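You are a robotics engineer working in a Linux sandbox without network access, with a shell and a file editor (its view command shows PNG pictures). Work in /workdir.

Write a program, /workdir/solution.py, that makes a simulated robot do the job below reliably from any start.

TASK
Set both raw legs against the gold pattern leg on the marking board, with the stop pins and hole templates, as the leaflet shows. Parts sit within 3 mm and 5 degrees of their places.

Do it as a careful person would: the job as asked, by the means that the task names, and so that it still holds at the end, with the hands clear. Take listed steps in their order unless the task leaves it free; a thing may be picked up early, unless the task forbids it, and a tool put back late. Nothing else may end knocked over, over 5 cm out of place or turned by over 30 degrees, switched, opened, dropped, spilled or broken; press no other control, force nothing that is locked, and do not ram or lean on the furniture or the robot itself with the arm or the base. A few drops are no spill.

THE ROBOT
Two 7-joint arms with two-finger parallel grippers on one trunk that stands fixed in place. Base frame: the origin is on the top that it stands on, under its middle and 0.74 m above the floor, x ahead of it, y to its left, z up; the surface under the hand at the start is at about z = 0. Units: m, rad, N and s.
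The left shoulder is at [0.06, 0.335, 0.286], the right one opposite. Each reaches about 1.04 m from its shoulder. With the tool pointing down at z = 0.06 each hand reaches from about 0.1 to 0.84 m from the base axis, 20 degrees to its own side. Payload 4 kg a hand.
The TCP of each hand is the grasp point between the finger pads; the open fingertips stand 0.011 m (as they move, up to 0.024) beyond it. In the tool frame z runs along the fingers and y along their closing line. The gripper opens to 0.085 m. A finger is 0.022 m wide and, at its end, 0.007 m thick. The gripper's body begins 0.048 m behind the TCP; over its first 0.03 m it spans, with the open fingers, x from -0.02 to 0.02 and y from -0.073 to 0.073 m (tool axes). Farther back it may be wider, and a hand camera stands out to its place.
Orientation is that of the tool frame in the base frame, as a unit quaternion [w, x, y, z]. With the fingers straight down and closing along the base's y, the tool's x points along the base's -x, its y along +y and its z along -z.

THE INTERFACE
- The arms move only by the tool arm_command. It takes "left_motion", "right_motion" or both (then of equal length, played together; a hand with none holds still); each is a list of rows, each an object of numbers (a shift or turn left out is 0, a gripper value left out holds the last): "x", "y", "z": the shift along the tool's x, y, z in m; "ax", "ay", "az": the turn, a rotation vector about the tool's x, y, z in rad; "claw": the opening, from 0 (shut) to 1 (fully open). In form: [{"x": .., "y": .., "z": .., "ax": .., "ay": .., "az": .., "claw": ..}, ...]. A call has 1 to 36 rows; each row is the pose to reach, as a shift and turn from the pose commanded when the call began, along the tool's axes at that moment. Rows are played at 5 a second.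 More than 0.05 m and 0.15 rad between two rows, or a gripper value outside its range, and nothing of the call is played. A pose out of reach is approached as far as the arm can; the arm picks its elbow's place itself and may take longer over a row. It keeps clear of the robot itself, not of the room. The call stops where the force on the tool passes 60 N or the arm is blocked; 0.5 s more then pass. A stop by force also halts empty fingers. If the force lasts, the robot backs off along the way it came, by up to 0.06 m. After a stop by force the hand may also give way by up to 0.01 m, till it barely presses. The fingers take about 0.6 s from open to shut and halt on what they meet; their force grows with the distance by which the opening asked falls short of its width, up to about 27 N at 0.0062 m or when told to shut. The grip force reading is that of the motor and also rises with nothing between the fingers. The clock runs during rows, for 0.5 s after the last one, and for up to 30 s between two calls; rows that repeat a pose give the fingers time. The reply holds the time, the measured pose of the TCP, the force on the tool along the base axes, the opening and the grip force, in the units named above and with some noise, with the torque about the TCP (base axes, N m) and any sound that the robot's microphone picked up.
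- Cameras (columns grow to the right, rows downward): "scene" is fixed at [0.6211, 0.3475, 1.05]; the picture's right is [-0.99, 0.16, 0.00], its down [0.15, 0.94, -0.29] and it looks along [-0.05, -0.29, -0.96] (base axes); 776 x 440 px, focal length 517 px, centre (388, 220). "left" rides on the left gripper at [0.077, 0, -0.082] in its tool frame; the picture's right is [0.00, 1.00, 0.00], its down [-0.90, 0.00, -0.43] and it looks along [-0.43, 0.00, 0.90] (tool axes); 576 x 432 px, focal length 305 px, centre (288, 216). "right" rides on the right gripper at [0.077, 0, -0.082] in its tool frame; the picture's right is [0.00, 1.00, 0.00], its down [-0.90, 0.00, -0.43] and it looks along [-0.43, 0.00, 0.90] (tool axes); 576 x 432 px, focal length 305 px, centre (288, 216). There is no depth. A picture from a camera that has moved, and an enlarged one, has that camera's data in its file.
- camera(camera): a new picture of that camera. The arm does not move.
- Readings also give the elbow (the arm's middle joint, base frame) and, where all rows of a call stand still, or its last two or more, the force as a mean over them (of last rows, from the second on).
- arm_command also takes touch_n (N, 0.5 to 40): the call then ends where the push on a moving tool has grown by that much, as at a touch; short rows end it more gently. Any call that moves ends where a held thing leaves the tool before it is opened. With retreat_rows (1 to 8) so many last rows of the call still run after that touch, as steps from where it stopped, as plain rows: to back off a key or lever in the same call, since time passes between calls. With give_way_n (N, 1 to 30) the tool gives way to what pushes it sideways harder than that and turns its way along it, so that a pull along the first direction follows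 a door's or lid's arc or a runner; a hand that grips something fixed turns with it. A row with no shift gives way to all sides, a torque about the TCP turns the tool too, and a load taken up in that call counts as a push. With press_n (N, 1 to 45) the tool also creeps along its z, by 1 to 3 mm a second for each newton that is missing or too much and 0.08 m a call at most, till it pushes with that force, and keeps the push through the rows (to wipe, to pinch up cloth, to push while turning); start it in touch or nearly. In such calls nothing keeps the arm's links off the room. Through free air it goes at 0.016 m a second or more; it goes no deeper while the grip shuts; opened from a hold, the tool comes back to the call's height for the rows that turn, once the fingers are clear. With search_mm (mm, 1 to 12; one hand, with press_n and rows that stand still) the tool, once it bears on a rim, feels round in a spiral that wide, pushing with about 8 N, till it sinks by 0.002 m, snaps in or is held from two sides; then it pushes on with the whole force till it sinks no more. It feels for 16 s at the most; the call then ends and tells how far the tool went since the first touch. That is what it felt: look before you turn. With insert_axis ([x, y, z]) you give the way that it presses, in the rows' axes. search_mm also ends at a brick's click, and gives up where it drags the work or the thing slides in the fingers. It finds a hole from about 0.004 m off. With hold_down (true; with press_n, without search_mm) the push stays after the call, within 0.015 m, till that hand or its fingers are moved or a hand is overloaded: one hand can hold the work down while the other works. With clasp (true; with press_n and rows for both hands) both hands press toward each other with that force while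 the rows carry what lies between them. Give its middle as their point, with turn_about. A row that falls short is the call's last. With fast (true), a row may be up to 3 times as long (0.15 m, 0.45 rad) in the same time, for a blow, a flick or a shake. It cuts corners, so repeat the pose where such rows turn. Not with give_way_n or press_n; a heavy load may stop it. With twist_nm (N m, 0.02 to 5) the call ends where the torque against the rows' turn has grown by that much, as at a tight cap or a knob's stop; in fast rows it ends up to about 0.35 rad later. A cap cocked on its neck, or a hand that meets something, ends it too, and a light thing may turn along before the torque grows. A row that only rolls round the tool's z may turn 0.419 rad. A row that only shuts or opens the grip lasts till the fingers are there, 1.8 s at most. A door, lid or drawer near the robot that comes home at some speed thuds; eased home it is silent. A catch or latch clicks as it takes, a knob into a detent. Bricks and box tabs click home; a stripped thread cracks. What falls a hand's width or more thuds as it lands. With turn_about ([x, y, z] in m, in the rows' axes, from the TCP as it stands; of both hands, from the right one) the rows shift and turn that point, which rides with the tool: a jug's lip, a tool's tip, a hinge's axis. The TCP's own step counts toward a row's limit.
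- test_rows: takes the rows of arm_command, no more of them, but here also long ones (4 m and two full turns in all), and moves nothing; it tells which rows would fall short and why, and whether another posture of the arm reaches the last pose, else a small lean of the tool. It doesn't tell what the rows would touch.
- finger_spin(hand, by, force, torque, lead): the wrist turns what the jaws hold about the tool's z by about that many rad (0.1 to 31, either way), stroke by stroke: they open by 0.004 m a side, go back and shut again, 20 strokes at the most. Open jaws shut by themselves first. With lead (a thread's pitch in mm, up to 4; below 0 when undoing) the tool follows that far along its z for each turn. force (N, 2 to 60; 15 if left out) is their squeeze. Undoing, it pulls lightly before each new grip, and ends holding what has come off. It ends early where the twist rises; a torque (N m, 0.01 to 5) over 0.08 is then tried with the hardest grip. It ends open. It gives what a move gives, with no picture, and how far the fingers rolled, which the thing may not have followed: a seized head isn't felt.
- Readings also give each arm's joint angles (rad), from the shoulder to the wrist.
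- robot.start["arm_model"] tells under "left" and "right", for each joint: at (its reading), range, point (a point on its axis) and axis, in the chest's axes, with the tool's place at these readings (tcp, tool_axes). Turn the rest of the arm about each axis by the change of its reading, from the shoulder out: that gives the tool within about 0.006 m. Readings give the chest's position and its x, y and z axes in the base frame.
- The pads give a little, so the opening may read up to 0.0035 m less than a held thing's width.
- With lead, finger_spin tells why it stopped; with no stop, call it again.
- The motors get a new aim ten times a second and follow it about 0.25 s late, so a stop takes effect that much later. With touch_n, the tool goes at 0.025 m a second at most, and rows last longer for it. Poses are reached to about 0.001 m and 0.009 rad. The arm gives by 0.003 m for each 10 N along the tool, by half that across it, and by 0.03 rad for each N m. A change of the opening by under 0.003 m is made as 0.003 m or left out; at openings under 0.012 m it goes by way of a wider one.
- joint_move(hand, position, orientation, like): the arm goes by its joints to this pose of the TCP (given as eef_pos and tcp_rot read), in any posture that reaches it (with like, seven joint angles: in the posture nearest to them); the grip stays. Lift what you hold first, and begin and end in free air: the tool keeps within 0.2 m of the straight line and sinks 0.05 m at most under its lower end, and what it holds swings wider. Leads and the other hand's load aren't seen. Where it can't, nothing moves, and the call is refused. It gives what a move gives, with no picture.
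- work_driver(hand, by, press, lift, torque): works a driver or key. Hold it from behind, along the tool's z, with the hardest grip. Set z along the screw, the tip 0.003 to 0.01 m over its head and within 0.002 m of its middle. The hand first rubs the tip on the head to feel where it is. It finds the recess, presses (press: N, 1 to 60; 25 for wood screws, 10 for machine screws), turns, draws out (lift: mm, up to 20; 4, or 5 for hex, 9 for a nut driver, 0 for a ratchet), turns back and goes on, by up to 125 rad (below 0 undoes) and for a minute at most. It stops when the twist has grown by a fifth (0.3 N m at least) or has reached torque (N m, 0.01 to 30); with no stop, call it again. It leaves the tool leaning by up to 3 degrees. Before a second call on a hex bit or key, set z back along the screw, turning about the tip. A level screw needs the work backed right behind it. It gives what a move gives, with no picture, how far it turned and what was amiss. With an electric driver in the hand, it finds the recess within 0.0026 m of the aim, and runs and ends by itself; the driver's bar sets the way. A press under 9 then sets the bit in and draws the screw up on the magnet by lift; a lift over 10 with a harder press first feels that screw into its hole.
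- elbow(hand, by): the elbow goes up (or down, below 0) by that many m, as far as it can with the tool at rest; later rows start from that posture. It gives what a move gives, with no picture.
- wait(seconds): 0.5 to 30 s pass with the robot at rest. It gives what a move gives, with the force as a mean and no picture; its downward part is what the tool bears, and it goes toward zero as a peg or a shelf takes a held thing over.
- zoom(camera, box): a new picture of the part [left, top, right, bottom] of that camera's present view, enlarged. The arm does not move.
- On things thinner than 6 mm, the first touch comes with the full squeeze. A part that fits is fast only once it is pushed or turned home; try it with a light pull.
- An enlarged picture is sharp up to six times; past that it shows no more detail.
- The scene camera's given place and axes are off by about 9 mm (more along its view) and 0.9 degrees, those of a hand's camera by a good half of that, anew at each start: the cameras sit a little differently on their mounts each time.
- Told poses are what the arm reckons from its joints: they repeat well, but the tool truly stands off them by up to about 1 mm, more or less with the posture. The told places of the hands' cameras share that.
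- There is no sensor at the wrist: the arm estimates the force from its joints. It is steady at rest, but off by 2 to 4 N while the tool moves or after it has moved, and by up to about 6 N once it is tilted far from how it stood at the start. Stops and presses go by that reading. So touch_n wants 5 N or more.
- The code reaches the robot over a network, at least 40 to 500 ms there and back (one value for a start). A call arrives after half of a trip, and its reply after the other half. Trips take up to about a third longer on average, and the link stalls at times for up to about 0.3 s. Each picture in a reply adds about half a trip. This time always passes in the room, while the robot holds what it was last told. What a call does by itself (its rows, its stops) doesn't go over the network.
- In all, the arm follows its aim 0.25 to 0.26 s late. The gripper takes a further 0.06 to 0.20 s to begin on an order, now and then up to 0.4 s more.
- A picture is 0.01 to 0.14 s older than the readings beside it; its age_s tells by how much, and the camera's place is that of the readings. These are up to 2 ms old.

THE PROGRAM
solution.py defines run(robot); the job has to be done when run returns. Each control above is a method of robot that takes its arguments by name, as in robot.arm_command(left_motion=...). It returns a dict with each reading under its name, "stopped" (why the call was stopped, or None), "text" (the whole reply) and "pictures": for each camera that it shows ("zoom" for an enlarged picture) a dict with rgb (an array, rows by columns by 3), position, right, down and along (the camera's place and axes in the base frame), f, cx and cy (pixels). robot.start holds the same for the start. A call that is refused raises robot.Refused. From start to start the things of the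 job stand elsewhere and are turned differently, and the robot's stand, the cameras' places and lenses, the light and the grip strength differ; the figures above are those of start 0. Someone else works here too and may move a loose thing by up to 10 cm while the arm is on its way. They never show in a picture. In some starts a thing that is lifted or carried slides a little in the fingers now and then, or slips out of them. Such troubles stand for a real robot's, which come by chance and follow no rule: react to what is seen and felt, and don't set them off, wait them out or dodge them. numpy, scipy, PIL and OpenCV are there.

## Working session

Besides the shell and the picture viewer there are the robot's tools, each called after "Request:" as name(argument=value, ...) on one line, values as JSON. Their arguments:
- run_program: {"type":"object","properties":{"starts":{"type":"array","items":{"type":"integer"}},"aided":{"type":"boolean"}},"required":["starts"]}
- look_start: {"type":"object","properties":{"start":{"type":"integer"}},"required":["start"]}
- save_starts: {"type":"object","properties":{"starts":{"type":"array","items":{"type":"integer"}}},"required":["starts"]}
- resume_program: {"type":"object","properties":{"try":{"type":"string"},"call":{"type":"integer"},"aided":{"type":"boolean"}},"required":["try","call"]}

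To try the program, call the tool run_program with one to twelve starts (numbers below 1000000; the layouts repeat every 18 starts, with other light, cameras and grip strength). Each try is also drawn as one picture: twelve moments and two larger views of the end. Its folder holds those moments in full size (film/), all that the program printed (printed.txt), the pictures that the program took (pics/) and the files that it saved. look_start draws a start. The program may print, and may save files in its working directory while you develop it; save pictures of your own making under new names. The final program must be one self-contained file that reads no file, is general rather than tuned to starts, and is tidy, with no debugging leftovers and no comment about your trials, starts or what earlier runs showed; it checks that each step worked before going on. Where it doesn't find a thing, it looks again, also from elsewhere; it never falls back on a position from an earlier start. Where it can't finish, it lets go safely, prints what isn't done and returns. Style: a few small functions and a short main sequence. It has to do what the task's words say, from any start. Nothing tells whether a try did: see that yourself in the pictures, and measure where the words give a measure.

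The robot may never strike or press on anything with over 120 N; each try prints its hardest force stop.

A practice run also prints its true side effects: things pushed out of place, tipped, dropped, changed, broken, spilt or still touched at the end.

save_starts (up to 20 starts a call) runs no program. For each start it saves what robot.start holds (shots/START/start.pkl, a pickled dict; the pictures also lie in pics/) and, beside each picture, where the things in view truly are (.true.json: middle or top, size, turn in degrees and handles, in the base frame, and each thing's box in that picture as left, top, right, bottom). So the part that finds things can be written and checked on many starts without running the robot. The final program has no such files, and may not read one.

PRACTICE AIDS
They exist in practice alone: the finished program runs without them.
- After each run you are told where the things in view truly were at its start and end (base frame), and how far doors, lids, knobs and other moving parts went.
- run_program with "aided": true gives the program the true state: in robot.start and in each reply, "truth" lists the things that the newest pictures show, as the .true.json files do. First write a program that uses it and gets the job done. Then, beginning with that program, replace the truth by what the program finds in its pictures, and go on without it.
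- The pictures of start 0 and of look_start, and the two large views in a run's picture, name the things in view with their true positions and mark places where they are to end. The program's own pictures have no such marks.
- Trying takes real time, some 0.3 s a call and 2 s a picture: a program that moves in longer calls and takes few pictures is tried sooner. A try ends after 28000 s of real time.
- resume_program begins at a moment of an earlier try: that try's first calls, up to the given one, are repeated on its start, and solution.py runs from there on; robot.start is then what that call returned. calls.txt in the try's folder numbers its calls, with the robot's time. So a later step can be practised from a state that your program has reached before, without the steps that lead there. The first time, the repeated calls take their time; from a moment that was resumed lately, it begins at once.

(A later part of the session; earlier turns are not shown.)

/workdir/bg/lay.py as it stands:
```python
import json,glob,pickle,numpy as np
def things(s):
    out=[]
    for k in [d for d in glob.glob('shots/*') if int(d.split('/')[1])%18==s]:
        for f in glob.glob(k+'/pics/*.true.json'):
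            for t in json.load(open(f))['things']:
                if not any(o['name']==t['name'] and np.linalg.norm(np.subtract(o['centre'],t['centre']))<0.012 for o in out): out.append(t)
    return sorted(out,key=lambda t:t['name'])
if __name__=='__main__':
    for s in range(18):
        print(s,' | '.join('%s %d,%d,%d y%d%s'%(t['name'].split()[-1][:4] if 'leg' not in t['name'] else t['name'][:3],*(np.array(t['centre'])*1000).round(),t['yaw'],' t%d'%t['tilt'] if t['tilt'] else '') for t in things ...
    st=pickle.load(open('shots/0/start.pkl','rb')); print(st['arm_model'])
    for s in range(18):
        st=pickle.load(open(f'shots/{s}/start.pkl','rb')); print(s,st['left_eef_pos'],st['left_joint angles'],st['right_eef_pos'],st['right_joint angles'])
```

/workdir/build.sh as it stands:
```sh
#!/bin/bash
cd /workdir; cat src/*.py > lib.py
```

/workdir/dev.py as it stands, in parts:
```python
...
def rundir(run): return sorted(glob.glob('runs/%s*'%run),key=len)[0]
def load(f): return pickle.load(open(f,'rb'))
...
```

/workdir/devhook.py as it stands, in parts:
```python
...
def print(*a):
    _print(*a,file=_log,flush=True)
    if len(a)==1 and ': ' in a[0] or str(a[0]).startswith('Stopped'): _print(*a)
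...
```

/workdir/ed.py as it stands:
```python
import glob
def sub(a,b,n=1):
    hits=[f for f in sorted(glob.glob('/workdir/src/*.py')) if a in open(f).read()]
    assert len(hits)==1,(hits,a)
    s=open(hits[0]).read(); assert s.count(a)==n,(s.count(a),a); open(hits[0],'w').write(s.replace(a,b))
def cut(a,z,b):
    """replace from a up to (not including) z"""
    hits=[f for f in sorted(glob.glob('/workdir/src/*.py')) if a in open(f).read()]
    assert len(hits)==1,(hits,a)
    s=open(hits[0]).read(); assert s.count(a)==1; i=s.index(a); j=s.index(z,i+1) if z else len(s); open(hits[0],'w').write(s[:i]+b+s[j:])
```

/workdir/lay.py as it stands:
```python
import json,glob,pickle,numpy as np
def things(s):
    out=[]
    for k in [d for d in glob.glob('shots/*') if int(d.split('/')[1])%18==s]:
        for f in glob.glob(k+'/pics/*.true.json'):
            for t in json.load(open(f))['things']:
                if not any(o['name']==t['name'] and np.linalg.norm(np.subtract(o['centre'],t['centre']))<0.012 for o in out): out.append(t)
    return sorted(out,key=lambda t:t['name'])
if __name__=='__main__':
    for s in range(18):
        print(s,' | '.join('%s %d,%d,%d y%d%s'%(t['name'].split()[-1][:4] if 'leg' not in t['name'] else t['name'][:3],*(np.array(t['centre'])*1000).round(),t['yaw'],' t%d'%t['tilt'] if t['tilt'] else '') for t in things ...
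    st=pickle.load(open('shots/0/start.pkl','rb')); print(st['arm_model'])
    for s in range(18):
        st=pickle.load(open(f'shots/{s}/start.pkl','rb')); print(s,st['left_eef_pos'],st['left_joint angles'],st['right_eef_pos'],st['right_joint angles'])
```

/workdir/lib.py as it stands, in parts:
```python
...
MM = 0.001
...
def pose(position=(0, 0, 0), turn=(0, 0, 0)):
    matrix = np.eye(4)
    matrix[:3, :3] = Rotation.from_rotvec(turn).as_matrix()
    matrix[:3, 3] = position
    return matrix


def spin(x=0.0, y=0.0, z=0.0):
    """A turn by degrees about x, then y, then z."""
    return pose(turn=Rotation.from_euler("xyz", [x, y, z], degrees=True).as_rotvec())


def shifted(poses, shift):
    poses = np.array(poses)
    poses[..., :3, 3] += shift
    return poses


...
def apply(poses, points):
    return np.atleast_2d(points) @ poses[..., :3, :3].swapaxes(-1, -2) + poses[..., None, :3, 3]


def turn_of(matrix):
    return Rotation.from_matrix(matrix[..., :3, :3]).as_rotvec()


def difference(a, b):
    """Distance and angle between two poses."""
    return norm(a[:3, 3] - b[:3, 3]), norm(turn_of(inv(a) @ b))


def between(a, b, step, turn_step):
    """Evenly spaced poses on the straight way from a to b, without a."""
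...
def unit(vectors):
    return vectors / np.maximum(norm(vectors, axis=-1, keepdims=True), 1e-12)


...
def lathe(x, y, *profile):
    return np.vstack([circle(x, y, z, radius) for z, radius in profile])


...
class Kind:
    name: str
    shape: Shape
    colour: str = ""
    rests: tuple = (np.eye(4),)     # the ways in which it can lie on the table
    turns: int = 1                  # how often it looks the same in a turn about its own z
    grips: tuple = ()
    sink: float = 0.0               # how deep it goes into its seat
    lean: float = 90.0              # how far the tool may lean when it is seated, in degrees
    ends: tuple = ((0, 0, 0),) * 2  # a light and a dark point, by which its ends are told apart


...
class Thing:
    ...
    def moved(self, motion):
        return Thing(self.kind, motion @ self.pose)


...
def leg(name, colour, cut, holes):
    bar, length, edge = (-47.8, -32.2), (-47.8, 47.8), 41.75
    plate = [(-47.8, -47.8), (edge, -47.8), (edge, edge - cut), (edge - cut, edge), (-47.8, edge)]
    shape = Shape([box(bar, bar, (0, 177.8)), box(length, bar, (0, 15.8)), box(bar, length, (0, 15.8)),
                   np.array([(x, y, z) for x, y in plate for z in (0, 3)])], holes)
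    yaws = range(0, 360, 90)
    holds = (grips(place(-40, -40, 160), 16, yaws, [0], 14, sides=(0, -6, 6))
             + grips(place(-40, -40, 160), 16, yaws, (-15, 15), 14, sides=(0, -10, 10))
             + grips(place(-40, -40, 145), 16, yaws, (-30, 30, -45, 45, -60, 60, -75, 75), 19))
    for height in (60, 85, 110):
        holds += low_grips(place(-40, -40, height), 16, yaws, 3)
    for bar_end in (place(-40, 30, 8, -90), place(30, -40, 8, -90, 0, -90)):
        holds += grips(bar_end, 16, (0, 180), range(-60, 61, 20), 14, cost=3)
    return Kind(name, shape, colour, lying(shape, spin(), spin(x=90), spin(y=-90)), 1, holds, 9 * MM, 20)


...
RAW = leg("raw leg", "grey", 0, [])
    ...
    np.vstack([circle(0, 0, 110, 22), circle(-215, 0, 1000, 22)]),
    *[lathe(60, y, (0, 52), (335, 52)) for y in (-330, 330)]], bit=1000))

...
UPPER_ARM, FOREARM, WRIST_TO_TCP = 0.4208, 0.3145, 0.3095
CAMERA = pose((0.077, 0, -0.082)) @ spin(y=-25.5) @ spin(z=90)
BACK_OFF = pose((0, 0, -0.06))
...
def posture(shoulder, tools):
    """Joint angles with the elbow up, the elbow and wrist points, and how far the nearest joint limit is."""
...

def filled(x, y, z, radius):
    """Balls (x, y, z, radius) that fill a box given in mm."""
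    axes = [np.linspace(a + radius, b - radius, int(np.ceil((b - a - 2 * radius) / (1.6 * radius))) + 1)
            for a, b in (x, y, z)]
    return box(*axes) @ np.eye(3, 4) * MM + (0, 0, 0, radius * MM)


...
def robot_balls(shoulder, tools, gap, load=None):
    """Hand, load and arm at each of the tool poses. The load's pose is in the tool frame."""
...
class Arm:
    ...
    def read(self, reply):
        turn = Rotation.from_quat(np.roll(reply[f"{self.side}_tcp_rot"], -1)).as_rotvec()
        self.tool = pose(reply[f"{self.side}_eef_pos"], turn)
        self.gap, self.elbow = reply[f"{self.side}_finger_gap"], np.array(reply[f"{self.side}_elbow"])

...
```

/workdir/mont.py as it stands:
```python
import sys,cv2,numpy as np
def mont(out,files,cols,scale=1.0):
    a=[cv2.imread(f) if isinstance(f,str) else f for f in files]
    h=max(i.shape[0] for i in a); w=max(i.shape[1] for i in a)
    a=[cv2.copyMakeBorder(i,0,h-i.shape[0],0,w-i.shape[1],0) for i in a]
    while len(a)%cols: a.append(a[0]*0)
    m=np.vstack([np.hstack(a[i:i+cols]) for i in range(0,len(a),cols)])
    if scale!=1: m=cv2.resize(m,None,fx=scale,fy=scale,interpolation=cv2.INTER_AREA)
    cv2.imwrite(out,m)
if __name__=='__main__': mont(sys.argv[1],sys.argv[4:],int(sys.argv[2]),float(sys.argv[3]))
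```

Request:
resume_program(try="021_start5", call=231, aided=true)

```text
start 5: the program ran to its end; ended at 398 s after 7 calls; force stops 0; side effects: mk raw1 is still touched; picture: runs/023_start5/film.png
truly, at the start (base frame, m): gold pattern leg middle [0.278, -0.124, 0.089], turned -22.0 degrees; raw leg middle [0.76, 0.017, 0.089], turned -83.0 degrees; stop pin middle [0.468, 0.156, 0.028], turned -106.0 degrees; hole template middle [0.118, -0.045, 0.011], turned -76.0 degrees; raw leg middle [0.887, -0.171, 0.089], turned -132.0 degrees; stop pin middle [0.331, 0.189, 0.028], turned 89.0 degrees; hole template middle [0.146, 0.072, 0.011], turned 147.0 degrees; leaflet middle [0.563, -0.319, 0.133], turned -176.0 degrees; pin block middle [0.27, 0.02, 0.011], turned -180.0 degrees
truly, at the end (base frame, m): gold pattern leg middle [0.46, 0.0, 0.105], turned 90.0 degrees; raw leg middle [0.557, 0.001, 0.105], turned 0.0 degrees; stop pin middle [0.468, 0.156, 0.028], turned -106.0 degrees; hole template middle [0.118, -0.045, 0.011], turned -76.0 degrees; raw leg middle [0.838, -0.145, 0.089], turned -133.0 degrees; stop pin middle [0.331, 0.189, 0.028], turned 89.0 degrees; hole template middle [0.146, 0.072, 0.011], turned 147.0 degrees; leaflet middle [0.563, -0.319, 0.133], turned -176.0 degrees
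8]
right_mean force: [-1.25, 0.59, -1.83]
right_moment: [-0.07, -0.15, -0.14]
right_finger_gap: 0.0852
right_grasp_force: 0.1
right_joint angles: [0.005, -0.148, 0.007, 1.581, 0.002, 1.709, 0.005]
right_elbow: [-0.0021, -0.3359, 0.702]
left joints allow a turn about the tool's z of: [3.142, -4.538]
chest position: [-0.0001, 0.0001, 0.2858]
chest axes: [[1.0, 0.0, 0.0], [0.0, 1.0, 0.0], [0.0, 0.0, 1.0]]
[ 0  0 30] -> [ 878.  -110.   148.4] miss [ -2.5   1.2 -29.4] F [3.3, -1.7, 1.6] M [0.13, 0.23, -0.18] j [0.454, 1.194, 0.183, 0.806, -1.318, 0.412, 1.335] el [0.4139, 0.1631, 0.4398] stopped in row 10 (left hand): the arm was blocked; the commanded pose is now the measured one
time: 386.7
left_eef_pos: [0.878, -0.11, 0.1484]
left_tcp_rot: [0.18, 0.814, -0.319, 0.452]
left_force: [3.3, -1.7, 1.6]
left_mean force: [2.76, -0.81, -3.05]
left_moment: [0.13, 0.23, -0.18]
left_finger_gap: 0.016
left_grasp_force: 26.1
left_joint angles: [0.454, 1.194, 0.183, 0.806, -1.318, 0.412, 1.335]
left_elbow: [0.4139, 0.1631, 0.4398]
right_eef_pos: [0.3097, -0.3299, 0.4359]
right_tcp_rot: [0.001, 1.0, 0.001, 0.001]
right_force: [-1.2, 0.6, -1.9]
right_mean force: [-1.26, 0.59, -1.81]
right_moment: [-0.06, -0.13, -0.14]
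right_finger_gap: 0.0852
right_grasp_force: 0.1
right_joint angles: [0.005, -0.148, 0.007, 1.581, 0.002, 1.709, 0.005]
right_elbow: [-0.0021, -0.3359, 0.702]
left joints allow a turn about the tool's z of: [3.142, -4.363]
chest position: [-0.0001, 0.0001, 0.2858]
chest axes: [[1.0, 0.0, -0.0001], [0.0, 1.0, 0.0], [0.0001, 0.0, 1.0]]
stops so far: 1
stopped in row 10 (left hand): the arm was blocked; the commanded pose is now the measured one
[ 0  0 10] -> [ 876.9 -109.7  148.4] miss [ -1.1   0.3 -10. ] F [1.6, -0.7, 0.0] M [0.22, 0.23, -0.13] j [0.459, 1.19, 0.197, 0.805, -1.3, 0.422, 1.307] el [0.4128, 0.161, 0.4412] None
[-13.   7.  10.] -> [ 862.2 -101.7  148.7] miss [-1.5  0.9 -9.7] F [2.7, -0.4, -0.9] M [0.26, 0.1, -0.24] j [0.445, 1.143, 0.147, 0.902, -1.333, 0.391, 1.396] el [0.4081, 0.17, 0.459] None
[-13.   7.  10.] -> [847.9 -94.  148.8] miss [-1.1  0.6 -9.9] F [2.1, -1.5, 1.6] M [0.2, 0.06, -0.1] j [0.428, 1.101, 0.093, 0.988, -1.361, 0.36, 1.48] el [0.4039, 0.1791, 0.475] stopped in row 10 (left hand): the arm was blocked; the commanded pose is now the measured one
[-13.   7.  10.] -> [833.4 -85.9 149.1] miss [-1.3  1.  -9.7] F [1.3, 0.3, -0.8] M [0.37, 0.11, -0.02] j [0.41, 1.063, 0.052, 1.068, -1.393, 0.335, 1.548] el [0.3993, 0.188, 0.4898] None
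```

View /workdir/runs/023_start5/film.png

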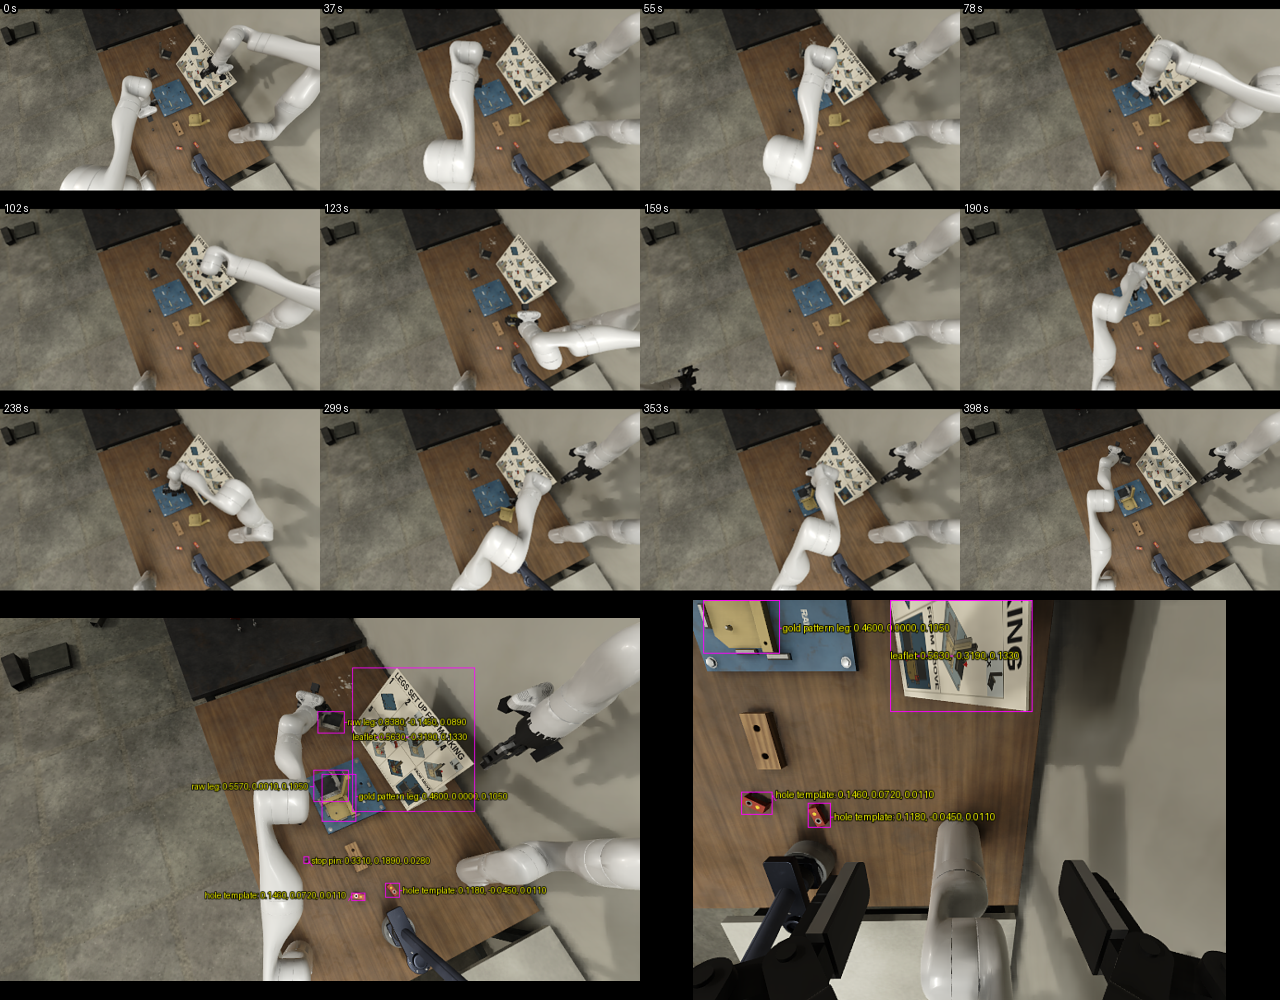

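```bash
cd /workdir && head -30 runs/023_start5/printed.txt; python3 -c "
import pickle;st=pickle.load(open('shots/0/start.pkl','rb')); print(st['arm_model']['left'])"
```

```text
time: 383.5
left_eef_pos: [0.8805, -0.1112, 0.1478]
left_tcp_rot: [0.183, 0.807, -0.315, 0.465]
left_force: [1.2, -0.7, 2.1]
left_mean force: [1.64, -1.03, 1.82]
left_moment: [-0.04, 0.61, -0.11]
left_finger_gap: 0.016
left_grasp_force: 26.1
left_joint angles: [0.436, 1.199, 0.131, 0.822, -1.393, 0.379, 1.454]
left_elbow: [0.418, 0.1689, 0.4379]
right_eef_pos: [0.3097, -0.3299, 0.4359]
right_tcp_rot: [0.001, 1.0, 0.001, 0.001]
right_force: [-1.2, 0.7, -1.8]
right_mean force: [-1.25, 0.59, -1.83]
right_moment: [-0.07, -0.15, -0.14]
right_finger_gap: 0.0852
right_grasp_force: 0.1
right_joint angles: [0.005, -0.148, 0.007, 1.581, 0.002, 1.709, 0.005]
right_elbow: [-0.0021, -0.3359, 0.702]
left joints allow a turn about the tool's z of: [3.142, -4.538]
chest position: [-0.0001, 0.0001, 0.2858]
chest axes: [[1.0, 0.0, 0.0], [0.0, 1.0, 0.0], [0.0, 0.0, 1.0]]
[ 0  0 30] -> [ 878.  -110.   148.4] miss [ -2.5   1.2 -29.4] F [3.3, -1.7, 1.6] M [0.13, 0.23, -0.18] j [0.454, 1.194, 0.183, 0.806, -1.318, 0.412, 1.335] el [0.4139, 0.1631, 0.4398] stopped in row 10 (left hand): the arm was blocked; the commanded pose is now the measured one
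time: 386.7
left_eef_pos: [0.878, -0.11, 0.1484]
left_tcp_rot: [0.18, 0.814, -0.319, 0.452]
left_force: [3.3, -1.7, 1.6]
left_mean force: [2.76, -0.81, -3.05]
left_moment: [0.13, 0.23, -0.18]
left_finger_gap: 0.016
{'at': [-0.06056, 0.38101, -0.71419, 1.61478, 0.26005, 1.24302, 2.43962], 'range': [[-3.05433, 3.05433], [-2.19911, 2.19911], [-3.05433, 3.05433], [0.03491, 2.53073], [-3.05433, 3.05433], [-2.04204, 2.04204], [-3.05433, 3.05433]], 'point': [[0.06, 0.33, -0.1283], [0.0597, 0.3354, 0.0], [0.1374, 0.3465, 0.1953], [0.2119, 0.3461, 0.3922], [0.3589, 0.2136, 0.3267], [0.4354, 0.1487, 0.2927], [0.4353, 0.1485, 0.1252]], 'axis': [[0.0, 0.0, -1.0], [-0.0605, 0.9982, 0.0], [0.3711, 0.0225, 0.9283], [0.5612, 0.791, -0.2435], [0.7228, -0.6118, -0.3215], [0.646, 0.7633, -0.0001], [0.0003, -0.0004, -1.0]], 'slides': [False, False, False, False, False, False, False], 'tcp': [0.4354, 0.1484, -0.0168], 'tool_axes': [[-1.0, 0.0003, -0.0003], [0.0003, 1.0, -0.0004], [0.0003, -0.0004, -1.0]]}
```

```bash
cd /workdir && cat > exp.py <<'E'

def run(robot):
    np.set_printoptions(precision=3,suppress=True,linewidth=250)
    side='left'
    a=Arm.__new__(Arm); a.robot=robot; a.side=side; a.load=None; a.read(robot.start); a.shoulder=np.array([.06,.33,.286])
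    cmd=[a.tool.copy()]
    def go(goal,n=6,hold=4):
        way=between(cmd[0],goal,difference(cmd[0],goal)[0]/n+1e-6,1)
        steps=inv(cmd[0])@np.vstack([way]+[way[-1:]]*hold)
        rows=[dict(zip(("x","y","z","ax","ay","az"),map(float,np.r_[s[:3,3],turn_of(s)]))) for s in steps]
        r=robot.arm_command(**{side+'_motion':rows}); a.read(r); cmd[0]=a.tool.copy() if r['stopped'] else goal
        print((a.tool[:3,3]*1000).round(1),'miss',((a.tool-goal)[:3,3]*1000).round(1),'F',r.get(side+'_mean force'),'j',r[side+'_joint angles'],(r['stopped'] or '')[:50])
        return r
    t0=a.tool.copy()
    inw=unit(np.array([-0.6,0.8,0]))
    for k in range(9):
        go(shifted(t0,(inw*25*k+[0,0,25])*MM))
E
./build.sh; cat lib.py exp.py > solution.py
```

```text
(no output)
```

Request:
resume_program(try="021_start5", call=231, aided=true)

```text
start 5: the program ran to its end; ended at 408 s after 9 calls; force stops 0; side effects: mk raw1 is still touched; picture: runs/024_start5/film.png
truly, at the start (base frame, m): gold pattern leg middle [0.278, -0.124, 0.089], turned -22.0 degrees; raw leg middle [0.76, 0.017, 0.089], turned -83.0 degrees; stop pin middle [0.468, 0.156, 0.028], turned -106.0 degrees; hole template middle [0.118, -0.045, 0.011], turned -76.0 degrees; raw leg middle [0.887, -0.171, 0.089], turned -132.0 degrees; stop pin middle [0.331, 0.189, 0.028], turned 89.0 degrees; hole template middle [0.146, 0.072, 0.011], turned 147.0 degrees; leaflet middle [0.563, -0.319, 0.133], turned -176.0 degrees; pin block middle [0.27, 0.02, 0.011], turned -180.0 degrees
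truly, at the end (base frame, m): gold pattern leg middle [0.46, 0.0, 0.105], turned 90.0 degrees; raw leg middle [0.557, 0.001, 0.105], turned 0.0 degrees; stop pin middle [0.468, 0.156, 0.028], turned -106.0 degrees; hole template middle [0.118, -0.045, 0.011], turned -76.0 degrees; raw leg middle [0.768, -0.012, 0.115], turned -133.0 degrees; stop pin middle [0.331, 0.189, 0.028], turned 89.0 degrees; hole template middle [0.146, 0.072, 0.011], turned 147.0 degrees; leaflet middle [0.563, -0.319, 0.133], turned -176.0 degrees
[ 878.5 -110.3  148.3] miss [ -2.    0.9 -24.5] F [2.0, -0.13, -3.02] j [0.452, 1.194, 0.176, 0.812, -1.339, 0.407, 1.361] 
[862.7 -90.5 148.3] miss [ -2.8   0.7 -24.5] F [1.88, -0.9, -3.92] j [0.401, 1.133, 0.072, 0.949, -1.426, 0.361, 1.557] 
[848.  -70.4 148.5] miss [ -2.5   0.8 -24.3] F [2.77, -0.16, -4.82] j [0.361, 1.082, 0.021, 1.068, -1.559, 0.347, 1.752] 
[832.5 -50.5 149.3] miss [ -3.    0.7 -23.5] F [1.86, -1.75, -6.51] j [0.318, 1.038, -0.028, 1.175, -1.682, 0.344, 1.932] 
[820.3 -32.  172.6] miss [-0.2 -0.8 -0.2] F [1.59, -1.17, -5.98] j [0.286, 0.969, -0.038, 1.276, -1.81, 0.37, 2.087] 
[805.8 -11.8 173.7] miss [ 0.3 -0.6  0.9] F [1.68, -0.8, -5.67] j [0.269, 0.93, -0.024, 1.368, -1.906, 0.412, 2.197] 
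[791.3   8.6 173.4] miss [ 0.8 -0.2  0.6] F [1.76, -1.33, -6.5] j [0.251, 0.895, -0.003, 1.45, -1.972, 0.461, 2.278] 
[775.6  28.1 174.1] miss [ 0.1 -0.7  1.3] F [2.2, -0.71, -7.02] j [0.236, 0.86, 0.017, 1.532, -2.018, 0.51, 2.342] 
[761.   48.4 173.8] miss [ 0.5 -0.4  1. ] F [1.58, -0.19, -5.73] j [0.215, 0.833, 0.037, 1.607, -2.047, 0.559, 2.395]
```

```bash
cd /workdir && cat > t8.py <<'E'
from dev import *
sh=np.array([.06,.33,.286])
for p,q in [((139.2,-288.9,45.5),(0.013,0.988,0.088,-0.13)),((139.4,-288.7,47.4),(0.008,0.988,0.084,-0.13)),((140.5,-288.7,53.6),(0.011,0.987,0.091,-0.131)),((144.6,-287.2,64),(0.011,0.987,0.091,-0.131))]:
    T=pose(np.array(p)*MM,Rotation.from_quat(np.roll(q,-1)).as_rotvec())
    b=robot_balls(sh,T[None],0.0515)[0]
    d=np.hypot(b[:,0]-.06,b[:,1]+.33)-b[:,3]
    for lo,hi in [(0,.08),(.08,.13),(.13,.2),(.2,.3),(.3,.45)]:
        m=(b[:,2]>=lo)&(b[:,2]<hi); k=np.flatnonzero(m)[d[m].argmin()]
        print('z',lo,hi,'dist to axis %.0f'%(d[k]*1000),'ball (tool)',(apply(inv(T),b[k,:3])[0]*1000).round(),b[k,3],end=' | ')
    print('axes',T[:3,0].round(2),T[:3,2].round(2))
E
python3 t8.py; python3 lay.py 2>/dev/null | head -18
```

```text
z 0 0.08 dist to axis 70 ball (tool) [-7. 29. 17.] 0.0035 | z 0.08 0.13 dist to axis 77 ball (tool) [  0.  17. -74.] 0.028 | z 0.13 0.2 dist to axis 76 ball (tool) [   0.    0. -131.] 0.046 | z 0.2 0.3 dist to axis 87 ball (tool) [   0.    0. -175.] 0.046 | z 0.3 0.45 dist to axis 107 ball (tool) [   0.    0. -284.] 0.054 | axes [ 0.95  0.17 -0.26] [-0.25 -0.05 -0.97]
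z 0 0.08 dist to axis 70 ball (tool) [-7. 29. 17.] 0.0035 | z 0.08 0.13 dist to axis 77 ball (tool) [  0.  17. -74.] 0.028 | z 0.13 0.2 dist to axis 76 ball (tool) [   0.   -0. -131.] 0.046 | z 0.2 0.3 dist to axis 87 ball (tool) [   0.    0. -175.] 0.046 | z 0.3 0.45 dist to axis 107 ball (tool) [   0.    0. -284.] 0.054 | axes [ 0.95  0.16 -0.26] [-0.26 -0.04 -0.97]
z 0 0.08 dist to axis 72 ball (tool) [-8. 29. 17.] 0.0035 | z 0.08 0.13 dist to axis 78 ball (tool) [  0.  17. -74.] 0.028 | z 0.13 0.2 dist to axis 78 ball (tool) [  -0.    0. -131.] 0.046 | z 0.2 0.3 dist to axis 89 ball (tool) [   0.   -0. -175.] 0.046 | z 0.3 0.45 dist to axis 109 ball (tool) [   0.    0. -284.] 0.054 | axes [ 0.95  0.18 -0.26] [-0.26 -0.05 -0.97]
z 0 0.08 dist to axis 76 ball (tool) [-8. 29. 17.] 0.0035 | z 0.08 0.13 dist to axis 85 ball (tool) [ -4.  32. -17.] 0.007 | z 0.13 0.2 dist to axis 82 ball (tool) [  -0.    0. -131.] 0.046 | z 0.2 0.3 dist to axis 93 ball (tool) [  -0.    0. -175.] 0.046 | z 0.3 0.45 dist to axis 113 ball (tool) [   0.   -0. -284.] 0.054 | axes [ 0.95  0.18 -0.26] [-0.26 -0.05 -0.97]
0 gol 347,-120,89 y76 | temp 368,289,11 y71 | temp 204,74,11 y-106 | leaf 589,-311,133 y178 | bloc 320,70,11 y180 | raw 805,-60,89 y178 | raw 965,-93,89 y-127 | pin 444,151,28 y-88 | pin 332,189,28 y48
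1 gol 392,-224,89 y179 | temp 286,-369,11 y123 | temp 436,-322,11 y-48 | leaf 613,134,133 y-84 | bloc 280,-230,11 y-90 | raw 274,261,89 y173 | raw 427,309,89 y174 | pin 109,-84,28 y-47 | pin 121,-234,28 y68
2 gol 425,-398,89 y-138 | temp 416,-517,11 y36 | leaf 609,-179,133 y-89 | raw 415,-5,89 y-145 | raw 265,247,89 y74 | pin 180,-426,28 y-127 | pin 369,-530,28 y33
3 gol 411,-384,89 y-86 | temp 177,-359,11 y99 | temp 273,-494,11 y52 | leaf 610,-88,133 y-103 | bloc 280,-330,11 y-90 | raw 199,149,89 y107 | pin 194,-216,28 y-51 | pin 258,-432,28 y-59
4 gol 438,-398,89 y-65 | temp 138,-455,11 y-76 | temp 470,-534,11 y-41 | leaf 652,-138,133 y-94 | bloc 280,-380,11 y-90 | raw 351,70,89 y-108 | raw 493,194,89 y-88 | pin 347,-342,28 y120 | pin 219,-359,28 y149
5 gol 278,-124,89 y-22 | temp 118,-45,11 y-76 | temp 146,72,11 y147 | leaf 563,-319,133 y-176 | bloc 270,20,11 y180 | raw 760,17,89 y-84 | raw 887,-171,89 y-132 | pin 468,156,28 y-106 | pin 331,188,28 y89
6 gol 432,-350,89 y-18 | temp 191,-445,11 y170 | temp 374,-560,11 y110 | leaf 608,-146,133 y-90 | bloc 327,-416,11 y-97 | raw 177,60,89 y14 | raw 391,143,89 y38 | pin 245,-439,28 y159 | pin 324,-441,36 y-97
7 gol 434,-224,89 y14 | temp 139,-434,11 y23 | temp 304,-445,11 y-24 | leaf 609,-33,133 y-90 | bloc 230,-280,11 y-90 | raw 397,175,89 y-163 | raw 400,337,89 y89 | pin 154,-279,28 y-127 | pin 250,-189,28 y111
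8 gol 500,-335,89 y-104 | temp 307,-408,11 y52 | temp 354,-299,11 y58 | leaf 635,-28,133 y-94 | bloc 280,-280,11 y-90 | raw 350,182,89 y-41 | raw 458,403,89 y-23 | pin 345,-201,28 y133 | pin 373,-245,28 y178
9 gol 445,-246,89 y171 | temp 286,-358,11 y-62 | temp 486,-363,11 y28 | leaf 652,6,133 y-86 | bloc 308,-227,11 y-98 | raw 303,221,89 y-94 | raw 498,332,89 y-64 | pin 166,-187,28 y-57 | pin 278,-314,8 y-11 t90
10 gol 461,-115,89 y-141 | temp 397,-242,11 y-83 | temp 326,-301,11 y179 | leaf 648,151,133 y-89 | bloc 280,-130,11 y-90 | raw 447,359,89 y76 | raw 188,417,89 y130 | pin 231,-95,28 y-113 | pin 91,-171,28 y-142
11 gol 414,-449,89 y141 | temp 53,-487,11 y114 | temp 434,-567,11 y81 | leaf 548,-131,133 y-91 | bloc 230,-480,11 y-90 | raw 295,-35,89 y-95 | raw 303,248,89 y94 | pin 291,-437,28 y93 | pin 144,-362,28 y101
12 gol 418,-201,89 y-141 | temp 131,-290,11 y10 | temp 361,-357,11 y124 | leaf 659,30,133 y-90 | bloc 280,-230,11 y-90 | raw 481,199,89 y-111 | raw 306,430,89 y14 | pin 188,-77,28 y83 | pin 122,-169,28 y-2
13 gol 446,-395,89 y-18 | temp 337,-535,11 y-46 | temp 515,-491,11 y75 | leaf 643,-77,133 y-89 | bloc 280,-430,11 y-90 | raw 455,21,89 y-70 | raw 273,63,89 y-176 | pin 305,-350,28 y76 | pin 331,-406,28 y-11
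14 gol 453,-378,89 y125 | temp 355,-564,11 y-70 | temp 243,-398,11 y5 | leaf 659,-127,133 y-89 | bloc 178,-366,11 y-104 | raw 443,87,89 y-170 | raw 420,258,89 y-115 | pin 277,-337,28 y119 | pin 172,-390,36 y-104
15 gol 397,-445,89 y100 | temp 466,-537,11 y124 | temp 467,-641,11 y-112 | leaf 596,-242,133 y-90 | bloc 163,-394,11 y-92 | raw 341,22,89 y78 | raw 419,194,89 y72 | pin 192,-306,8 y175 t90 | pin 243,-436,28 y-98
16 gol 446,-352,89 y157 | temp 416,-493,11 y44 | temp 315,-569,11 y153 | leaf 653,-87,133 y-91 | bloc 161,-242,11 y-79 | raw 344,110,89 y-106 | raw 307,303,89 y127 | pin 342,-318,28 y-93 | pin 222,-233,8 y-77 t90
17 gol 464,-408,89 y-52 | temp 172,-563,11 y176 | temp 480,-517,11 y-27 | leaf 656,-86,133 y-93 | bloc 268,-408,11 y-121 | raw 255,7,89 y-159 | raw 445,210,89 y-16 | pin 367,-384,28 y104 | pin 307,-459,8 y-123 t90
```

```bash
cd /workdir && python3 - <<'E'
from ed import *
sub('''    lean: float = 90.0              # how far the tool may lean when it is seated, in degrees
''','''    lean: float = 90.0              # how far the tool may lean when it is seated, in degrees
    weight: float = 0.0             # in N, where it matters
''')
sub('''1, holds, 9 * MM, 20)''','''1, holds, 9 * MM, 20, 8)''')
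sub('''    *[lathe(60, y, (0, 52), (335, 52)) for y in (-330, 330)]], bit=1000))''',
'''    *[lathe(60, y, (0, 50), (95, 84), (335, 84)) for y in (-330, 330)]], bit=1000))''')
sub('''def filled(x, y, z, radius):''','''def strain(shoulder, tools, load):
    """The share of the shoulder's strength that it takes to hold up the arm and the load at each tool pose."""
    _, elbow, wrist, _ = posture(shoulder, tools)
    points = np.array([elbow, wrist, tools[:, :3, 3], apply(tools @ load.pose, load.kind.shape.balance)[:, 0]])
    return norm((points - shoulder).T[:2] @ (*ARM_WEIGHTS, load.kind.weight), axis=0) / SHOULDER_TORQUE


def filled(x, y, z, radius):''')
sub('''CAMERA = pose((0.077''','''ARM_WEIGHTS, SHOULDER_TORQUE = (17.2, 20.6, 10.6), 34.0     # N as if at the elbow, the wrist and the TCP; N m
CAMERA = pose((0.077''')
E
./build.sh; cat > t8.py <<'E'
from dev import *
for run,n,sh,d in [('021_start5',83,.33,(0,0,0)),('021_start5',83,.33,(-45,60,0)),('021_start5',83,.33,(-60,80,25)),('021_start5',93,-.33,(0,0,11)),('021_start5',105,-.33,(0,0,0)),('021_start5',119,-.33,(0,0,5))]:
    r=load('%s/p%03d.pk'%(rundir(run),n)); T=r['tool']@pose((0,0,0.035)); tr=[t for t in r['truth'] if t['name']=='raw leg' and t['centre'][0]>0.8] if not isinstance(r['truth'],dict) else [t for t in r['truth']['things'] if t['name']=='raw leg' and t['centre'][0]>0.8]
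    t=tr[0]; th=Thing(RAW,pose(np.r_[t['centre'][:2],0])@spin(z=t['yaw']))
    ld=th.moved(inv(T)); T=shifted(T,np.array(d)*MM)
    print((T[:3,3]*1000).round(),34*strain(np.array([.06,sh,.286]),T[None],ld),posture(np.array([.06,sh,.286]),T[None])[0].round(2))
E
python3 t8.py
```

```text
[ 881. -111.  147.] [38.084] [[-0.39  1.2   0.    0.82 -1.28  0.32  1.45]]
[836. -51. 147.] [35.022] [[-0.33  1.05  0.    1.19 -1.86  0.37  2.1 ]]
[821. -31. 172.] [33.867] [[-0.31  0.97  0.    1.28 -1.86  0.4   2.12]]
[ 880. -114.  159.] [35.928] [[ 0.08  1.1   0.    0.79  0.76  0.77 -1.17]]
[ 866. -199.  148.] [35.871] [[ 0.4   1.18  0.    0.65 -0.81  1.06  1.42]]
[ 861. -204.  153.] [35.564] [[ 0.4   1.15  0.    0.69 -0.81  1.05 -1.71]]
```

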